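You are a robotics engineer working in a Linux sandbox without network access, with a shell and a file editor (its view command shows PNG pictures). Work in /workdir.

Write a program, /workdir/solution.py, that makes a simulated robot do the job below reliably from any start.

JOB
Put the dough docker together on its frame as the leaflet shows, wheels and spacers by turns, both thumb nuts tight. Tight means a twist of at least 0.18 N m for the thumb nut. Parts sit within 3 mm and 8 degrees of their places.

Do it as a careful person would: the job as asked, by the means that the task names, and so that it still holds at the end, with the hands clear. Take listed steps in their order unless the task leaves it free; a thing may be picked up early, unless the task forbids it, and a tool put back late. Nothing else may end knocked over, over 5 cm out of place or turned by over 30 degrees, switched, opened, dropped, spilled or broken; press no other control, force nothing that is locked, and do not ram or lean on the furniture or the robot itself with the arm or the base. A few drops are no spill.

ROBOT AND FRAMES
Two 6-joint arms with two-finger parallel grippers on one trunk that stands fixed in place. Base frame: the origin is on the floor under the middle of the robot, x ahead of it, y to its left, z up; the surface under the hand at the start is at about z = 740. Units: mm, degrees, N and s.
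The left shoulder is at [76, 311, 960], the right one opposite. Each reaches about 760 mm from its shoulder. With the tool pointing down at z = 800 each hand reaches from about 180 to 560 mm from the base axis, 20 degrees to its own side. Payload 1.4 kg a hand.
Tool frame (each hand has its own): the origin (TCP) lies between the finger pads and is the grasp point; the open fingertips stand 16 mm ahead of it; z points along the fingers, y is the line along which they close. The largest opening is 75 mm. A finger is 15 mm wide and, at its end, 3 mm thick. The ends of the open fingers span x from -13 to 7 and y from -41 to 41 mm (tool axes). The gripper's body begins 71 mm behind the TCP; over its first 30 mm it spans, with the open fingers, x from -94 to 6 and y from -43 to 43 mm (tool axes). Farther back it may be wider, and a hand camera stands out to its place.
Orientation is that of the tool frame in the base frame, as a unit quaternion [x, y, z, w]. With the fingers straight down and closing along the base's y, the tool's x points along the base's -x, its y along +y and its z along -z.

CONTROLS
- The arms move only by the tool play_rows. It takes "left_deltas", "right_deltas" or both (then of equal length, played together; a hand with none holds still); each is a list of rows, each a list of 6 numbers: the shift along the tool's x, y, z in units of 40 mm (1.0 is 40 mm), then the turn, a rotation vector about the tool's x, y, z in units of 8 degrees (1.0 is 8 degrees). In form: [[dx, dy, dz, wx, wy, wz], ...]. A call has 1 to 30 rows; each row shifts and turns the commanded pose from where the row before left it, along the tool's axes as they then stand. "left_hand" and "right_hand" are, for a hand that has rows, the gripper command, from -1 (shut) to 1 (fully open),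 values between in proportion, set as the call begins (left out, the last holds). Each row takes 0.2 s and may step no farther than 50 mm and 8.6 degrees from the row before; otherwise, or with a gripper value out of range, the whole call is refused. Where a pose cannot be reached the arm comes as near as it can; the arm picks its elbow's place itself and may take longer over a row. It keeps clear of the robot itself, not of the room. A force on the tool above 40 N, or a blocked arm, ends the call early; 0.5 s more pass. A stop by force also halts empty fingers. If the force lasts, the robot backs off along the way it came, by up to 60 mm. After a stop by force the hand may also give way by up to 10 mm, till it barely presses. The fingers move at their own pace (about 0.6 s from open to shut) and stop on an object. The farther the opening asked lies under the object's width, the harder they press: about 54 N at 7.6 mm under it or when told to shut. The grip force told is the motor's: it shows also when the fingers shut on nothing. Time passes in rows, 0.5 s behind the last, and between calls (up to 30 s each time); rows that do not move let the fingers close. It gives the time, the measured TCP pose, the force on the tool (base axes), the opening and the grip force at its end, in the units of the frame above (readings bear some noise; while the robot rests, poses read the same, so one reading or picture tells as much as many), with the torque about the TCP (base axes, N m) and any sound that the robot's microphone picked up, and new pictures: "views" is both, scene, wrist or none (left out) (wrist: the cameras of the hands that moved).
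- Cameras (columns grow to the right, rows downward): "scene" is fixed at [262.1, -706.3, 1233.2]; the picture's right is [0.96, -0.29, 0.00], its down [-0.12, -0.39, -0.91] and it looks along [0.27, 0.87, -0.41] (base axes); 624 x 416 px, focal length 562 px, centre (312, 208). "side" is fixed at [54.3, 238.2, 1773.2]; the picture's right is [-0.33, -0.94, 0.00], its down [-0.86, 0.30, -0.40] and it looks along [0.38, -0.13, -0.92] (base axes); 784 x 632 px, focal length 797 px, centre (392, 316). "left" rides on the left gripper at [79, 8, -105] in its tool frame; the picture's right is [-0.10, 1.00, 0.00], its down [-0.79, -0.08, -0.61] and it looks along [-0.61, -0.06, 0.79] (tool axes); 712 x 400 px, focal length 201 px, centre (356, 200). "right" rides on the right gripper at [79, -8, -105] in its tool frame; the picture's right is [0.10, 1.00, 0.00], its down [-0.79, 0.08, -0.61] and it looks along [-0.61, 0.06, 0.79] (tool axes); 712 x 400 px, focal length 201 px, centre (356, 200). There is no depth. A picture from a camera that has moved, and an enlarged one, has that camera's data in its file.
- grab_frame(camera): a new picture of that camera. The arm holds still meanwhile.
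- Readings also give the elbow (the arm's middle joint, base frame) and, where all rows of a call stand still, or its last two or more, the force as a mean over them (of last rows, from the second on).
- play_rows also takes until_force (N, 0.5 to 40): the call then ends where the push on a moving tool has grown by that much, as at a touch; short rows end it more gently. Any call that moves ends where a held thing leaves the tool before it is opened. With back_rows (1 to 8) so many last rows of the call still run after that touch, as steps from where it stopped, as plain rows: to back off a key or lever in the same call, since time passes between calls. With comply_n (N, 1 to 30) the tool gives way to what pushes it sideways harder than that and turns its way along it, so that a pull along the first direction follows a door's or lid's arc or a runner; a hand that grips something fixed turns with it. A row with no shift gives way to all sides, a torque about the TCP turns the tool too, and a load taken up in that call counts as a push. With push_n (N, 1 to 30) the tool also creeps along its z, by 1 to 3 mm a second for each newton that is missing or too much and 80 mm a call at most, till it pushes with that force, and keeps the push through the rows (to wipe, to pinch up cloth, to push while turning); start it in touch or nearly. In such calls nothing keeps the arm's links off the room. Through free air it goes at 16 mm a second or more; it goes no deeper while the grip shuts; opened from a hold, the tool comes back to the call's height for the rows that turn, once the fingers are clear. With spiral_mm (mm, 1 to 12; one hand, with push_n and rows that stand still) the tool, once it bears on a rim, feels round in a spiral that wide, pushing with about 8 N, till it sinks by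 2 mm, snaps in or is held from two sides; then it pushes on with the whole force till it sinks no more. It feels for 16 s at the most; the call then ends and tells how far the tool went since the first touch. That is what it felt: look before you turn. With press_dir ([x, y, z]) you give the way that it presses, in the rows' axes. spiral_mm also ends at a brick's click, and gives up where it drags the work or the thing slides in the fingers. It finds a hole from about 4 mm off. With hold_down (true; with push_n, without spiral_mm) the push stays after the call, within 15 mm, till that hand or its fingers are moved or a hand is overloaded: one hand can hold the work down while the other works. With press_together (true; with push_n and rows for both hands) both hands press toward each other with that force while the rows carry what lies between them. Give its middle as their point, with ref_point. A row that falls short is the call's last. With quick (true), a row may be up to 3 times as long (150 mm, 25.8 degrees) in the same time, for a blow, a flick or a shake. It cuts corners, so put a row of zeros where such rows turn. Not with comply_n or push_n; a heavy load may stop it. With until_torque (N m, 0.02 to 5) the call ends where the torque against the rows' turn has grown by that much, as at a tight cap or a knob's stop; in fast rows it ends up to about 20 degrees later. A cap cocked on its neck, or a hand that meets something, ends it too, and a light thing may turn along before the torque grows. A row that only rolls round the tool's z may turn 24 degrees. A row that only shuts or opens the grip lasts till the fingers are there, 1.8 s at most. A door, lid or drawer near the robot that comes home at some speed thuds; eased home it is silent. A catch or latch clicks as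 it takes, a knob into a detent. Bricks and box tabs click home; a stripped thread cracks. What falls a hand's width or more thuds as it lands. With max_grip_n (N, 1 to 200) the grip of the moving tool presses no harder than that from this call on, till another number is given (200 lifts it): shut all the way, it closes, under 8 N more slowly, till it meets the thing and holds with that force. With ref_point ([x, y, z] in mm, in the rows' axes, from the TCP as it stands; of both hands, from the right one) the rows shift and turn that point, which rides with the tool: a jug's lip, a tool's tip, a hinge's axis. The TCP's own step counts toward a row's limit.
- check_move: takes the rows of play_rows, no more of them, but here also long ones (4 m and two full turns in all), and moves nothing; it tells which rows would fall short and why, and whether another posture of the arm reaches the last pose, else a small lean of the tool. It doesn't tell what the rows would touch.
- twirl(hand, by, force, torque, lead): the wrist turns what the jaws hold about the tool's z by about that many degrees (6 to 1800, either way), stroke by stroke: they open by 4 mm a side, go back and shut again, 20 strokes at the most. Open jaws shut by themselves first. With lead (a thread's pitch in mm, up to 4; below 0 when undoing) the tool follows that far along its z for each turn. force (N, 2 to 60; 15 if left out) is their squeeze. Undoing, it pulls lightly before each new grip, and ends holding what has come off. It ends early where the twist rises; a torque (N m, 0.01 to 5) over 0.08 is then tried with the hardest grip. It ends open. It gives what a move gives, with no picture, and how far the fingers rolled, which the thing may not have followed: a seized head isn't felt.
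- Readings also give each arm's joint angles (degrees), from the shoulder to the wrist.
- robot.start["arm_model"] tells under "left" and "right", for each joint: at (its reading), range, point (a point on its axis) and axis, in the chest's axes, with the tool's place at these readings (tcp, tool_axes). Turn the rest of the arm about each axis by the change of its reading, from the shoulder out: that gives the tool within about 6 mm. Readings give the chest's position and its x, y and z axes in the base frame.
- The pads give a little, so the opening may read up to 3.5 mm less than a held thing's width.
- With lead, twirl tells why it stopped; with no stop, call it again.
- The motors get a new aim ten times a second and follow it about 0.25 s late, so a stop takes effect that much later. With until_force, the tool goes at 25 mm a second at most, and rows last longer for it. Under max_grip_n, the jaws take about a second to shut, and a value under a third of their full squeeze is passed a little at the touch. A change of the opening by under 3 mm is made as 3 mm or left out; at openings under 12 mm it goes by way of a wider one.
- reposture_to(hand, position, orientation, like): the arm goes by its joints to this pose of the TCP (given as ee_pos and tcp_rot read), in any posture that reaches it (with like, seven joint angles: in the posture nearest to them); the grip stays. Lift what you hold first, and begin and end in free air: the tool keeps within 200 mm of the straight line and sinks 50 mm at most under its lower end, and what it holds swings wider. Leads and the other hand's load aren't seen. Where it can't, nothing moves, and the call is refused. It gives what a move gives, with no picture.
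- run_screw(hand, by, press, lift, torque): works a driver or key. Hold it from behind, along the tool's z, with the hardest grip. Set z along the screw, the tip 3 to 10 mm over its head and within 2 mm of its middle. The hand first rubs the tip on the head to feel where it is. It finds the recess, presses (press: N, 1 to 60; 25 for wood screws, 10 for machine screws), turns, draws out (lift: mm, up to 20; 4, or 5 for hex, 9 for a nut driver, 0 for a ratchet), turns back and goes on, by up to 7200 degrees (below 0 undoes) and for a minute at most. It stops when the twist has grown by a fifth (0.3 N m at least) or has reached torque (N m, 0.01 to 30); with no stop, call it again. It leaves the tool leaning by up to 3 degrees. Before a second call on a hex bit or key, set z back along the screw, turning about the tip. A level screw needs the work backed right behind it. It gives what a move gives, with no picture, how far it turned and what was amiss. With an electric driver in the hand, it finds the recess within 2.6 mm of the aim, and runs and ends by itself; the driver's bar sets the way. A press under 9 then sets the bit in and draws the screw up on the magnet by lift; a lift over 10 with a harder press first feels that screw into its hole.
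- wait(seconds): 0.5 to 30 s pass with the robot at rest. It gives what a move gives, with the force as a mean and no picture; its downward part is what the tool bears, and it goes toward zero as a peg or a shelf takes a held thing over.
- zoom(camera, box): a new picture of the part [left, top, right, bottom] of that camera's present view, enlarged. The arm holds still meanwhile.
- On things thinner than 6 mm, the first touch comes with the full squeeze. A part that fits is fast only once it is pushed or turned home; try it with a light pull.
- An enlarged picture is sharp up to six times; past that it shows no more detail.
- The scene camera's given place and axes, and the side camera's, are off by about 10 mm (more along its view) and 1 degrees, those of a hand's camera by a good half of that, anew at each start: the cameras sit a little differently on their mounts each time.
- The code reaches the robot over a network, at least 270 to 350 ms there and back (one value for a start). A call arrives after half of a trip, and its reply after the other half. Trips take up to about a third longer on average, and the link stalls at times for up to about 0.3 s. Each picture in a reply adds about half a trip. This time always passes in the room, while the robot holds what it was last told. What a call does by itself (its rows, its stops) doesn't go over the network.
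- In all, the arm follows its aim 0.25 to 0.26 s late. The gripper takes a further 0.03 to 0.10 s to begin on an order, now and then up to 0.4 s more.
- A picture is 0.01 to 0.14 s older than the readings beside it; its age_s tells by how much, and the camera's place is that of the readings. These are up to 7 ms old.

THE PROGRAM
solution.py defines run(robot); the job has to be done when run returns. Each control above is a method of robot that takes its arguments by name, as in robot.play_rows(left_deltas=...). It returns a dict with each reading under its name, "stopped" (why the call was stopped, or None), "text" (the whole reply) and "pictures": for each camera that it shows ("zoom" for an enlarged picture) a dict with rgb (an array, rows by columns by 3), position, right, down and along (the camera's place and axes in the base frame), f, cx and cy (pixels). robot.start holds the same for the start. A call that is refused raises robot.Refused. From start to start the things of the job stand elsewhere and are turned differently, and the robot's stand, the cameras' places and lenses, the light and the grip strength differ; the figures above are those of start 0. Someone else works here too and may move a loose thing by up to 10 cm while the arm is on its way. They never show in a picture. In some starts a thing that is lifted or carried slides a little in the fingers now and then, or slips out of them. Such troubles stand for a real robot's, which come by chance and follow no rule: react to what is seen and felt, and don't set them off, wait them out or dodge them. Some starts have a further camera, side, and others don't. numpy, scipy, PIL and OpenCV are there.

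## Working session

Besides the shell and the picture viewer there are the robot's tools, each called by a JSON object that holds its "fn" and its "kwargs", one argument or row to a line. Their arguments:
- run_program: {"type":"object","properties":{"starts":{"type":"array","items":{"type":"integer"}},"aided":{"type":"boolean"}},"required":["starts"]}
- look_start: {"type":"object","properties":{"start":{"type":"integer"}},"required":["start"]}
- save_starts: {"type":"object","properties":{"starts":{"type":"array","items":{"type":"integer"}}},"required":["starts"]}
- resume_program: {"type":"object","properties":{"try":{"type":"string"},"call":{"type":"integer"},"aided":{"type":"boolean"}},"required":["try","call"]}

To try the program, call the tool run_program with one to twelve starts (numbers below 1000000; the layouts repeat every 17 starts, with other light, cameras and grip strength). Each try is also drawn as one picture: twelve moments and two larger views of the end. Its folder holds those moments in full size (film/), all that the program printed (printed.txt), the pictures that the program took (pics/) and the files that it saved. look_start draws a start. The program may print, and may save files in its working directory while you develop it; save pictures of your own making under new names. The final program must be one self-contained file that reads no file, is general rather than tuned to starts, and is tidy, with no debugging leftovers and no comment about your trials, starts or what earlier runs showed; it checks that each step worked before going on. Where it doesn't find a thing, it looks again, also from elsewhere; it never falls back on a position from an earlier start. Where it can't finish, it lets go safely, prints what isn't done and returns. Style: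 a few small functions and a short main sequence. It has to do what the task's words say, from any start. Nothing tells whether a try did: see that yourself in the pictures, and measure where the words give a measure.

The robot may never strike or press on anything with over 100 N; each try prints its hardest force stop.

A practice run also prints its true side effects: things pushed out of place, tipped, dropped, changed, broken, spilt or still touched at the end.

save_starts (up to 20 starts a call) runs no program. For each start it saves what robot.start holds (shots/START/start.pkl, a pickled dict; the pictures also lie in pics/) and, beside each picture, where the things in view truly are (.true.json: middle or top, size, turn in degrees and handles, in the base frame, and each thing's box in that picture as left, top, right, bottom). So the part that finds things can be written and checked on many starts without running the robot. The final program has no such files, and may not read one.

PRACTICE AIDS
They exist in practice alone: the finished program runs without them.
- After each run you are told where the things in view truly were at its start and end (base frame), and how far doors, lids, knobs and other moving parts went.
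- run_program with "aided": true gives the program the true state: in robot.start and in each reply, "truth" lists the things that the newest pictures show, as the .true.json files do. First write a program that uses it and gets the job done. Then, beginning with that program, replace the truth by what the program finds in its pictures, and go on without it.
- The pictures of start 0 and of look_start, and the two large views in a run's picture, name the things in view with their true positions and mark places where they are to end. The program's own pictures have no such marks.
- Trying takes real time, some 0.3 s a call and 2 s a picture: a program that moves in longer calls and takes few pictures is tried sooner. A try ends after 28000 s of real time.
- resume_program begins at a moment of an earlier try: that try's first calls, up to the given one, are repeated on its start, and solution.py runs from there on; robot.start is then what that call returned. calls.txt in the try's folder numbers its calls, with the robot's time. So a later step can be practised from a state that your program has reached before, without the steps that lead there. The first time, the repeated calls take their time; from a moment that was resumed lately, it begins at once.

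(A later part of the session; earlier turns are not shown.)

```bash
cd /workdir; grep -v "neighbour\|identify" runs/020_start6/log.txt | cut -c1-170 | head -120
```

```text
/workdir/runs/019_start6/cp_step7.pkl 1.22
plan si@494,235 l c3.8 t43 h74 t 0
TROUBLE a side plate is no longer where it was
view left (-25, 250, 1040, 22) ['side plate']
plan si@454,269 l c2.6 t38 h-86 t 560.50
  approach [-1.95  2.63 -0.28] 1.48 cost 0.95
  measure side plate 0.97 [-0.29  1.4   0.38] [-0.3   0.13 -0.05]
  at hold [0.04 0.66 0.7 ]
  width 24.80
  measure side plate 0.94 [-0.18 -1.64 -0.36] [ 0.19 -0.06 -0.07]
  descent cost 0.98 gap 1 heading -88.71
  measure side plate 0.96 [-0.48  0.36 -0.19] [ 0.07 -0.23 -0.04]
  sight 0.81 [ 1.21 -0.99  1.53] [-0.49  0.27 -0.27] error [-2.68  0.8  12.64] miss [-1.32  0.2  -1.63] ('true', [-2.0, -1.0, 71.0], 'tilts', 1, 0)
  sight 0.77 [ 1.08 -1.28  1.3 ] [-0.5   0.09 -0.35] error [-2.52  1.09 12.89] miss [-1.32  0.2  -1.63] ('true', [-2.0, -1.0, 71.0], 'tilts', 1, 0)
  measure side plate 0.90 [-0.96 -0.78 -0.71] [0.13 0.13 0.12]
  sight 0.86 [2.01 0.64 1.55] [-0.51 -0.01 -0.45] error [-2.13 -1.89 -0.39] miss [-1.14  1.46 -3.56] ('true', [-2.0, -2.0, 59.0], 'tilts', 0, 0)
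  measure side plate 0.89 [-0.75  1.63 -0.53] [-0.16 -0.31  0.06]
  sight 0.89 [1.98 0.82 1.06] [-0.55 -0.18 -0.49] error [-0.56  2.05  2.93] miss [-0.72  1.19 -1.88] ('true', [0.0, 1.0, 62.0], 'tilts', 0, 0)
  measure side plate 0.90 [-0.33  0.72 -0.71] [-0.08 -0.1  -0.11]
  sight 0.86 [ 1.37 -0.39  1.4 ] [-0.58 -0.16 -0.67] error [0.26 1.41 3.85] miss [-0.36  0.34  0.26] ('true', [1.0, 0.0, 63.0], 'tilts', 1, 0)
  measure side plate 0.91 [-0.89  0.19 -1.06] [ 0.13  0.1  -0.23]
  sight 0.82 [ 0.97 -0.56  1.68] [-0.58 -0.14 -0.74] error [0.03 0.39 0.35] miss [-0.37  0.7  -3.18] ('true', [0.0, 0.0, 60.0], 'tilts', 0, 0)
  peck [-0.29 -0.5  -4.63]
  lower 13 0 [ -0.04   0.99 -13.17] [ -0.28   0.76 -17.67] [1.5, -1.0, 0.4]
  down 17.50 [  0.88   0.66 -17.82] [5.3, -1.3, 1.2]
  sight 0.67 [ 0.76 -0.61  0.7 ] [-0.37 -0.11 -0.87] error [  0.5   -0.13 -15.99] miss [ 0.2  -0.07  0.49] ('true', [0.0, 0.0, 40.0], 'tilts', 3, 0)
  measure side plate 0.67 [ 0.3  -2.67  0.78] [ 0.53 -0.21 -0.38]
  found [ 0.28 -2.68  0.76] 0.59
SEATED side plate -0.76 t 607.80
CHECKPOINT step8 call 430 time 610.40
plan th@427,74 r c1.8 t36 h-26 t 610.40
  approach [-3.56 -3.37  6.63] 3.11 cost 0.72
  measure thumb nut 0.89 [ 6.64  3.24 -3.86] [0.03 1.56 0.06]
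  at hold [ 0.25 -0.62 -0.1 ]
  width 26.60
  measure thumb nut 0.98 [ 0.68  0.03 -0.69] [-0.06 -0.25 -0.49]
  descent cost 0.76 gap 1 heading 31.86
  measure thumb nut 0.97 [ 0.29  0.47 -0.63] [-0.08 -0.02 -0.19]
  sight 0.85 [ 2.46 -0.71  1.55] [-0.1   0.34 -1.26] error [-0.28  0.37 15.  ] miss [ 2.2  -0.19  0.57] ('true', [0.0, 26.0, 79.0], 'tilts', 0, 0)
  sight 0.87 [ 2.67 -0.65  1.37] [-0.08  0.22 -1.36] error [-0.46  0.3  15.07] miss [ 2.2  -0.19  0.46] ('true', [0.0, 26.0, 79.0], 'tilts', 0, 0)
  measure thumb nut 0.99 [ 1.06 -0.46  0.88] [ 0.07 -0.19 -0.01]
  sight 0.84 [ 3.11 -1.06  1.29] [-0.06  0.13 -1.43] error [0.03 0.24 2.14] miss [ 0.43 -0.22 -1.94] ('true', [1.0, 26.0, 66.0], 'tilts', 0, 0)
  peck [ 2.7   1.32 -0.28]
  measure thumb nut 0.96 [0.03 0.21 0.28] [ 0.15 -0.02 -0.17]
  sight 0.90 [ 2.86 -1.56  1.07] [-0.1  -0.06 -1.48] error [2.17 0.78 6.04] miss [1.78 0.16 1.76] ('true', [3.0, 26.0, 70.0], 'tilts', 0, 0)
  measure thumb nut 0.96 [ 0.44 -0.14  0.51] [ 0.02 -0.14 -0.04]
  sight 0.90 [ 2.69 -1.09  1.42] [-0.14 -0.17 -1.5 ] error [ 1.04 -0.88  3.87] miss [ 0.75 -0.43  0.2 ] ('true', [2.0, 25.0, 68.0], 'tilts', 0, 0)
  measure thumb nut 0.97 [-0.07 -0.58  0.3 ] [ 0.11 -0.05 -0.13]
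  sight 0.90 [1.76 0.12 1.48] [-0.18 -0.18 -1.46] error [ 0.78 -0.37  4.17] miss [-0.24  0.77  0.2 ] ('true', [1.0, 25.0, 68.0], 'tilts', 0, 0)
  peck [-0.23 -0.58 -6.13]
  measure thumb nut 0.97 [0.46 0.24 0.87] [-0.   -0.08  0.11]
  sight 0.82 [ 2.28 -0.29  1.44] [-0.12 -0.15 -1.4 ] error [-0.28  0.06 -5.2 ] miss [-0.39  0.54  0.43] ('true', [0.0, 26.0, 59.0], 'tilts', 0, 0)
  sight 0.68 [ 2.36 -0.57  1.34] [-0.08 -0.12 -1.35] error [-0.05  0.27 -5.49] miss [-0.1   0.45  0.03] ('true', [0.0, 26.0, 59.0], 'tilts', 0, 0)
  measure thumb nut 0.93 [-0.19  0.11 -0.03] [-0.02  0.08 -0.21]
  found [-0.19  0.11  8.27] 0.13
CHECKPOINT latched call 472 time 664.40
  sweep 17 [ 86. -26.] 38.00
  sight 0.70 [ 3.26 -0.72  1.56] [ 0.14 -0.04 -1.33] error [ 0.11  0.86 -3.55] miss [0.85 0.42 0.39] ('true', [0.0, 26.0, 59.0], 'tilts', 0, 0)
  measure thumb nut 0.94 [-0.26  0.04  0.15] [ 0.09 -0.16 -0.05]
  found [-0.26  0.04  8.44] 0.30
  stroke 0 depth 5.06 phase -13.84 ('true', [0.0, 26.0, 59.0], 'tilts', 0, 0)
   turned True 26.60 [-0.73 -0.97  1.67] [-0.08 -0.01  0.06] [-3.7 -2.8 -0.4]
   turned True 27.00 [-1.81  0.34  1.73] [ 0.02 -0.02  0.08] [-5.6 -4.7  0. ]
   turned True 27.00 [-0.6  -0.05  2.33] [-0.09  0.02  0.1 ] [-4.9 -4.2  0.3]
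  sight 0.70 [ 3.03 -0.67  1.87] [ 0.15 -0.01 -1.16] error [ 2.08  0.58 -3.81] miss [1.85 0.31 1.25] ('true', [0.0, 26.0, 58.0], 'tilts', 0, 0)
  measure thumb nut 0.54 [ 0.08  0.16 -0.08] [-0.01 -0.04 -3.23]
TROUBLE the thumb nut is not where it should be
plan th@506,-26 r c1.5 t38 h0 t 705.70
```

```bash
cd /workdir; ls; wc -l src/*
```

```text
__pycache__
a.png
b.png
build.sh
cfg.py
d1.py
d2.py
dimfit.py
dimfit2.py
dimfit3.py
dump.py
exp1.py
exp10.py
exp11.py
exp12.py
exp2.py
exp3.py
exp4.py
exp5.py
exp6.py
exp7.py
exp8.py
exp9.py
explib.py
kfit.py
kin.py
m_scene0.png
m_scene1.png
m_side0.png
m_side1.png
meas.py
mont.py
n0.png
n11.png
n2.png
n7.png
nestfit.py
old
pics
plot.py
runs
shots
solution.py
src
start0
stat.sh
t10.py
t11.py
t12.py
t13.py
t14.py
t15.py
t16.py
t17.py
t18.py
t19.py
t2.py
t20.py
t21.py
t22.py
t23.py
t3.py
t4.py
t5.py
t6.py
t7.py
t8.py
t9.py
t_ik.py
v1.py
vis.py
  167 src/a_geo.py
  189 src/b_fit.py
  107 src/c_models.py
  221 src/d_arm.py
   82 src/dev.py
   83 src/e_calib.py
  106 src/f_kinds.py
  180 src/g_see.py
  101 src/h_plan.py
  277 src/i_work.py
   40 src/j_nut.py
 1553 total
```

```bash
cd /workdir; cat src/a_geo.py src/b_fit.py
```

```text
"""Puts the dough docker together: wheels and spacers by turns, handle, side plate, two thumb nuts.

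Everything is measured with the hand cameras. Outline models of the parts are fitted to the
pictures, and views of the frame's wooden nest calibrate each arm's joint offsets.
Units are mm and radians; a pose is a 4 x 4 matrix, and most helpers also take stacks of them.
"""
from dataclasses import dataclass, field
from functools import cache

import cv2
import numpy as np
from numpy.linalg import norm
from scipy import ndimage
from scipy.optimize import least_squares
from scipy.spatial.transform import Rotation

DEG = np.pi / 180
X, Y, Z = np.eye(3)
TABLE = 740.0
NEST_HEIGHT = 19.0
ROD_Y, POST_Y, STUD_TOP = 26.0, -26.0, 107.5    # in the nest's axes, from the middle of its top


class Trouble(Exception):
    """A step did not work; it may be tried again."""


# ---------------------------------------------------------------- poses

def rot(v):
    v = np.asarray(v, float)
    return Rotation.from_rotvec(v.reshape(-1, 3)).as_matrix().reshape(v.shape + (3,))


def rotvec(R):
    return Rotation.from_matrix(R.reshape(-1, 3, 3)).as_rotvec().reshape(R.shape[:-1])


def pose(R=np.eye(3), p=(0, 0, 0)):
    R, p = np.asarray(R, float), np.asarray(p, float)
    T = np.zeros(np.broadcast_shapes(R.shape[:-2], p.shape[:-1]) + (4, 4))
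    T[..., :3, :3], T[..., :3, 3], T[..., 3, 3] = R, p, 1
    return T


def inv(T):
    return np.linalg.inv(T)


def apply(T, points):
    """Points (n x 3) as seen from outside the pose T."""
    return np.asarray(points, float) @ np.swapaxes(T[..., :3, :3], -1, -2) + T[..., None, :3, 3]


def at(T, point):
    return T[..., :3, :3] @ np.asarray(point, float) + T[..., :3, 3]


def corners(T, half):
    return apply(T, (np.array(list(np.ndindex(2, 2, 2))) * 2 - 1) * np.asarray(half, float))


def skin(eight, step):
    """Points at most a step apart on the surface of a block with these eight corners."""
    points = np.reshape(eight, (2, 2, 2, 3))
    for axis in range(3):
        a, b = np.moveaxis(points, axis, 0)
        points = np.linspace(a, b, int(2 + norm(b - a, axis=-1).max() / step), axis=axis)
    outer = np.pad(np.zeros(np.array(points.shape[:3]) - 2, bool), 1, constant_values=True)
    return points[outer]


def spins(n, axis=Z):
    return pose(rot(np.outer(np.arange(n) * 2 * np.pi / n, axis)))


def shifted(T, by):
    return pose(p=by) @ T


def turned(T, v, about):
    R = rot(v)
    return pose(R, about - R @ about) @ T


def twist(T):
    return np.concatenate([T[..., :3, 3], rotvec(T[..., :3, :3])], -1)


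def untwist(x):
    return pose(rot(x[..., 3:]), x[..., :3])


def unit(v):
    return v / (norm(v, axis=-1, keepdims=True) + 1e-12)


def bearing(v):
    return np.arctan2(v[..., 1], v[..., 0])


def wrap(angle, period=2 * np.pi):
    return (angle + period / 2) % period - period / 2


def angle_about(axis, a, b):
    """The turn about an axis that takes direction a towards direction b."""
    return np.arctan2(np.cross(a, b) @ axis, (a * b).sum(-1) - (a @ axis) * (b @ axis))


def turn_onto(a, b):
    """Rotation vector of the shortest turn from direction a to direction b."""
    axis = np.cross(a, b)
    return unit(axis) * np.arctan2(norm(axis), a @ b)


def pointing(p, heading, tilt):
    """The tool at p, leaning from straight down towards the heading, its fingers closing level."""
    R = rot(np.multiply.outer(heading, Z)) @ rot(np.multiply.outer(tilt, -Y)) @ np.diag([-1.0, 1, -1])
    return pose(R, p)


def between(A, B, mm, deg):
    """Poses on the straight way from A (left out) to B, in steps of at most that size."""
    v, d = rotvec(A[:3, :3].T @ B[:3, :3]), B[:3, 3] - A[:3, 3]
    n = int(max(1, np.ceil(norm(d) / mm), np.ceil(norm(v) / DEG / deg)))
    s = np.arange(1, n + 1)[:, None] / n
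    return pose(A[:3, :3] @ rot(v * s), A[:3, 3] + d * s)


class Solid:
    """A box, or an upright cylinder if only its radius and half height are given."""

    def __init__(self, half, T=np.eye(4)):
        self.half, self.pose = np.array(half, float), T

    def placed(self, T):
        return Solid(self.half, T @ self.pose)

    def points(self):
        """Points on its surface."""
        if len(self.half) == 3:
            return skin(corners(self.pose, self.half), max(6, self.half.max() / 6))
        radius, half = self.half
        upright = np.outer(np.linspace(-half, half, int(3 + half / 5)), Z) + radius * X
        return apply(self.pose @ spins(12), upright).reshape(-1, 3)

    def distance(self, points):
        local = abs((points - self.pose[:3, 3]) @ self.pose[:3, :3])
        if len(self.half) == 2:
            local = np.stack([np.hypot(local[..., 0], local[..., 1]), local[..., 2]], -1)
        beyond = local - self.half
        return norm(np.maximum(beyond, 0), axis=-1) + np.minimum(beyond.max(-1), 0)


def block(middle, half):
    return Solid(half, pose(p=middle))


def clearance(solids, clouds, margins=0):
    """For each cloud of points, how far it stays from the solids, less its points' margins."""
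    least = np.full(clouds.shape[:-2], np.inf)
    for solid in solids:
        least = np.minimum(least, (solid.distance(clouds) - margins).min(-1))
    return least


# ---------------------------------------------------------------- fitting outlines to pictures

# Weights on the logarithm of red, green and blue that are larger inside a thing than beside it.
WOOD, STEEL, GREEN = (1, 0, -1), (-1, 0, 1), (-0.6, 1, -0.4)
LIGHT, DARK, ANY = (0.33, 0.33, 0.33), (-0.33, -0.33, -0.33), (0, 0, 0)


class Picture:
    def __init__(self, shot):
        self.rgb = shot['rgb'][..., :3].astype(np.float32)
        self.f, self.centre = shot['f'], np.array([shot['cx'], shot['cy']]) - 0.5
        self.size = np.array(self.rgb.shape[1::-1])
        self.free = np.pad(np.ones(self.size[::-1] - 8, np.uint8), 4)
        axes = np.array([shot['right'], shot['down'], shot['along']]).T
        self.read_pose = pose(Rotation.from_matrix(axes).as_matrix(), shot['position'])

    def project(self, points):
        return self.f * points[..., :2] / np.maximum(points[..., 2:], 1) + self.centre

    def hide(self, points):
        """Leaves out what is covered by a block with these corners."""
        hull = cv2.convexHull(self.project(points).round().astype(np.int32))
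        cv2.fillConvexPoly(self.free, hull, 0)
        cv2.polylines(self.free, [hull], True, 0, int(3 + self.f / 100))

    def shows(self, pixels):
        pixels = np.clip(pixels, 0, self.size - 1).astype(int)
        return self.free[pixels[..., 1], pixels[..., 0]] > 0

    def sample(self, pixels):
        grid = pixels.reshape(len(pixels), -1, 2).astype(np.float32)
        colours = cv2.remap(self.rgb, grid, None, cv2.INTER_LINEAR, borderMode=cv2.BORDER_REPLICATE)
        return colours.reshape(pixels.shape[:-1] + (3,))


# An outline has a row for each sample: its place, its direction, the way outwards and the tone inside.

def line(a, b, out, tone, step=3.0):
    a, b = np.array(a, float), np.array(b, float)
    n = max(2, int(norm(b - a) / step))
    places = a + np.outer((np.arange(n) + 0.5) / n, b - a)
    return np.c_[places, np.tile(np.r_[unit(b - a), out, tone], (n, 1))]


def circle(centre, radius, tone, n=48):
    """A level circle, or with a radius for each of the n samples any closed curve round the centre."""
    angle = np.arange(n) * 2 * np.pi / n
    out = np.c_[np.cos(angle), np.sin(angle), 0 * angle]
    places = centre + np.reshape(radius, (-1, 1)) * out
    along = unit(np.roll(places, -1, 0) - np.roll(places, 1, 0))
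    return np.c_[places, along, np.cross(along, Z), np.tile(tone, (n, 1))]


def drum(radius, half, eye, tone, n=48, bevel=0.0):
    """The rims of an upright cylinder: its silhouette, and the near edge of the face that shows."""
    rows = []
    for s in (-1, 1):
        rim, lip = circle(s * (half - bevel) * Z, radius, tone, n), circle(s * half * Z, radius - bevel, tone, n)
        rim[:, 8] = lip[:, 8] = s
        view, face = eye - rim[:, :3], s * eye[2] > half
        side, slope = (view[:, :2] * rim[:, 6:8]).sum(1) > 0, (view * rim[:, 6:9]).sum(1) > 0
        rows += [rim[side != slope], lip[slope != face], toneless(lip[slope & face & (side | (bevel > 0))])]
    return np.vstack(rows)


def toneless(outline):
    return np.c_[outline[:, :9], 0 * outline[:, 9:]]


def rounded(outline, radius, eye):
    """The silhouette of a body that lies this much outside the one outlined, with round edges."""
    normal = unit(np.cross(outline[:, 3:6], outline[:, :3] - eye))
    normal *= np.sign((normal * outline[:, 6:9]).sum(1, keepdims=True))
    return np.c_[outline[:, :3] + radius * normal, outline[:, 3:6], normal, outline[:, 9:]]


def moved(outline, T):
    return np.c_[apply(T, outline[:, :3]), outline[:, 3:6] @ T[:3, :3].T, outline[:, 6:9] @ T[:3, :3].T, outline[:, 9:]]


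def clear_of(solids, outline, eye, span=(-90, 70)):
    """The samples whose lines of sight meet no solid within this span in front of them and behind them."""
    rays = outline[:, None, :3] + unit(outline[:, None, :3] - eye) * np.arange(*span, 3.0)[:, None]
    return outline[clearance(solids, rays) > 0]


def flanks(a, b, radii, eye, tone, step=3.0):
    """The two silhouette lines of a cylinder or slim cone from a to b."""
    a, b = np.array(a, float), np.array(b, float)
    ra, rb = np.broadcast_to(radii, 2)
    axis = unit(b - a)
    along = (eye - a) @ axis
    view = eye - a - along * axis
    cos = np.clip((ra + (rb - ra) * along / norm(b - a)) / norm(view), -1, 1)
    outs = [cos * unit(view) + s * np.sqrt(1 - cos ** 2) * np.cross(axis, unit(view)) for s in (-1, 1)]
    return np.vstack([line(a + ra * o, b + rb * o, o, tone, step) for o in outs])


def box(low, high, eye, tone, inner=None, step=3.0):
    """The silhouette of a box and, with a tone for them, the edges between its visible faces."""
    ends = np.array([low, high], float)
    seen = np.array([eye < ends[0], eye > ends[1]])
    rows = [np.zeros((0, 12))]
    for k, a, b in np.ndindex(3, 2, 2):
        i, j = (k + 1) % 3, (k + 2) % 3
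        faces = int(seen[a, i]) + int(seen[b, j])
        if faces == 1 or (faces == 2 and inner is not None):
            edge, out = ends.copy(), np.zeros(3)
            edge[:, i], edge[:, j], out[i], out[j] = ends[a, i], ends[b, j], 2 * a - 1, 2 * b - 1
            rows.append(line(*edge, out, tone if faces == 1 else inner, step))
    return np.vstack(rows)


def contour(picture, T, outline):
    """Pixels and outward normals of an outline whose pose in the camera is T."""
    points = apply(T, outline[:, :3])
    pixels = picture.project(points)
    along = picture.project(points + 0.1 * outline[:, 3:6] @ T[:3, :3].T) - pixels
    out = picture.project(points + 0.1 * outline[:, 6:9] @ T[:3, :3].T) - pixels
    normals = unit(np.c_[along[:, 1], -along[:, 0]])
    return pixels, normals * np.where((normals * out).sum(1) < 0, -1, 1)[:, None]


def find_edges(picture, pixels, normals, tones, reach):
    """For each sample, how far along its normal the best edge of the right tone lies, and its weight."""
    k = np.arange(-reach - 3, reach + 4.0)
    base = pixels[:, None] + k[:, None] * normals[:, None]
    across = np.c_[-normals[:, 1], normals[:, 0]][:, None]
    profile = sum(picture.sample(base + a * across) for a in (-1, 0, 1)) / 3
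    slope = norm(profile[:, 2:] - profile[:, :-2], axis=2)[:, 1:-1]
    tone = (np.log(profile + 8) * tones[:, None]).sum(2)
    drop = (tone[:, :-6] + tone[:, 1:-5] - tone[:, 6:] - tone[:, 5:-1]) / 2
    right_tone = np.where(tones.any(1)[:, None], np.clip(drop / 0.25, 0, 1), 1)
    middle = slope[:, 1:-1]
    strength = middle / (middle + 12) * right_tone * (middle >= slope[:, :-2]) * (middle >= slope[:, 2:])
    best = np.argmax(strength * np.exp(-0.5 * (k[3:-3] / (0.9 * reach)) ** 2), 1)
    rows = np.arange(len(pixels))
    a, b, c = (slope[rows, best + i] for i in range(3))
    offset = k[3:-3][best] + np.clip(0.5 * (a - c) / np.minimum(a - 2 * b + c, -1e-3), -0.5, 0.5)
    return offset, np.clip((strength[rows, best] - 0.2) / 0.4, 0, 1)


def fit(model, picture, T, sigma, reaches=(16, 11, 7, 5, 3, 3)):
    """Refines the pose T of a model in the camera; sigma tells how far it may be off, in its own axes.

    Returns the pose, the share of the outline that was found, and the pose's information matrix.
    """
    start, prior = T, np.diag(1 / np.square(sigma))
    for reach in reaches:
        outline = model(inv(T)[:3, 3])
        pixels, normals = contour(picture, T, outline)
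        seen = picture.shows(pixels)
        if seen.sum() < 12:
            return start, 0.0, prior
        outline, pixels, normals = outline[seen], pixels[seen], normals[seen]
        offset, found = find_edges(picture, pixels, normals, outline[:, 9:], reach)
        edges = pixels + offset[:, None] * normals
        for step in range(5):
            points = apply(T, outline[:, :3])
            miss = ((edges - picture.project(points)) * normals).sum(1)
            pull = np.c_[normals, -(normals * points[:, :2]).sum(1) / points[:, 2]]
            pull = pull * picture.f / points[:, 2:] @ T[:3, :3]
            jacobian = np.c_[pull, np.cross(outline[:, :3], pull)]
            scale = max(0.7, 0.5 * reach * 0.7 ** step) if reach > 3 else 0.7
            weight = found / (1 + (miss / scale) ** 2) ** 2 / (2 * scale) ** 2
            information = jacobian.T @ (jacobian * weight[:, None]) + prior
            T = T @ untwist(np.linalg.solve(
                information, jacobian.T @ (weight * miss) + prior @ twist(inv(T) @ start)))
    return T, np.sum((found > 0.3) & (abs(miss) < 1.5)) / max(seen.sum(), 0.5 * len(seen)), information


def slide(model, picture, T, reach):
    """Swings a pose about the camera, by up to reach pixels, to where the model's tones match best."""
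    outline = model(inv(T)[:3, 3])
    outline = outline[::1 + len(outline) // 200]
    pixels, normals = contour(picture, T, outline)
    step = max(1.0, reach / 20)
    k = np.arange(-reach, reach + 1, step)
    shifts = np.stack(np.meshgrid(k, k), -1).reshape(-1, 2)
    places, gap = pixels[:, None] + shifts, max(3, 1.5 * step) * normals[:, None]
    contrast = np.log(picture.sample(places - gap) + 8) - np.log(picture.sample(places + gap) + 8)
    tones = outline[:, None, 9:]
    match = np.where(tones.any(2), (contrast * tones).sum(2), abs(contrast).mean(2))
    match = np.clip(match / 0.3, -1, 1) * picture.shows(places)
    middle = np.clip(pixels, 0, picture.size).mean(0) - picture.centre
    best = middle + shifts[np.argmax(match.mean(0))]
    return pose(rot(turn_onto(np.r_[middle, picture.f], np.r_[best, picture.f]))) @ T
```

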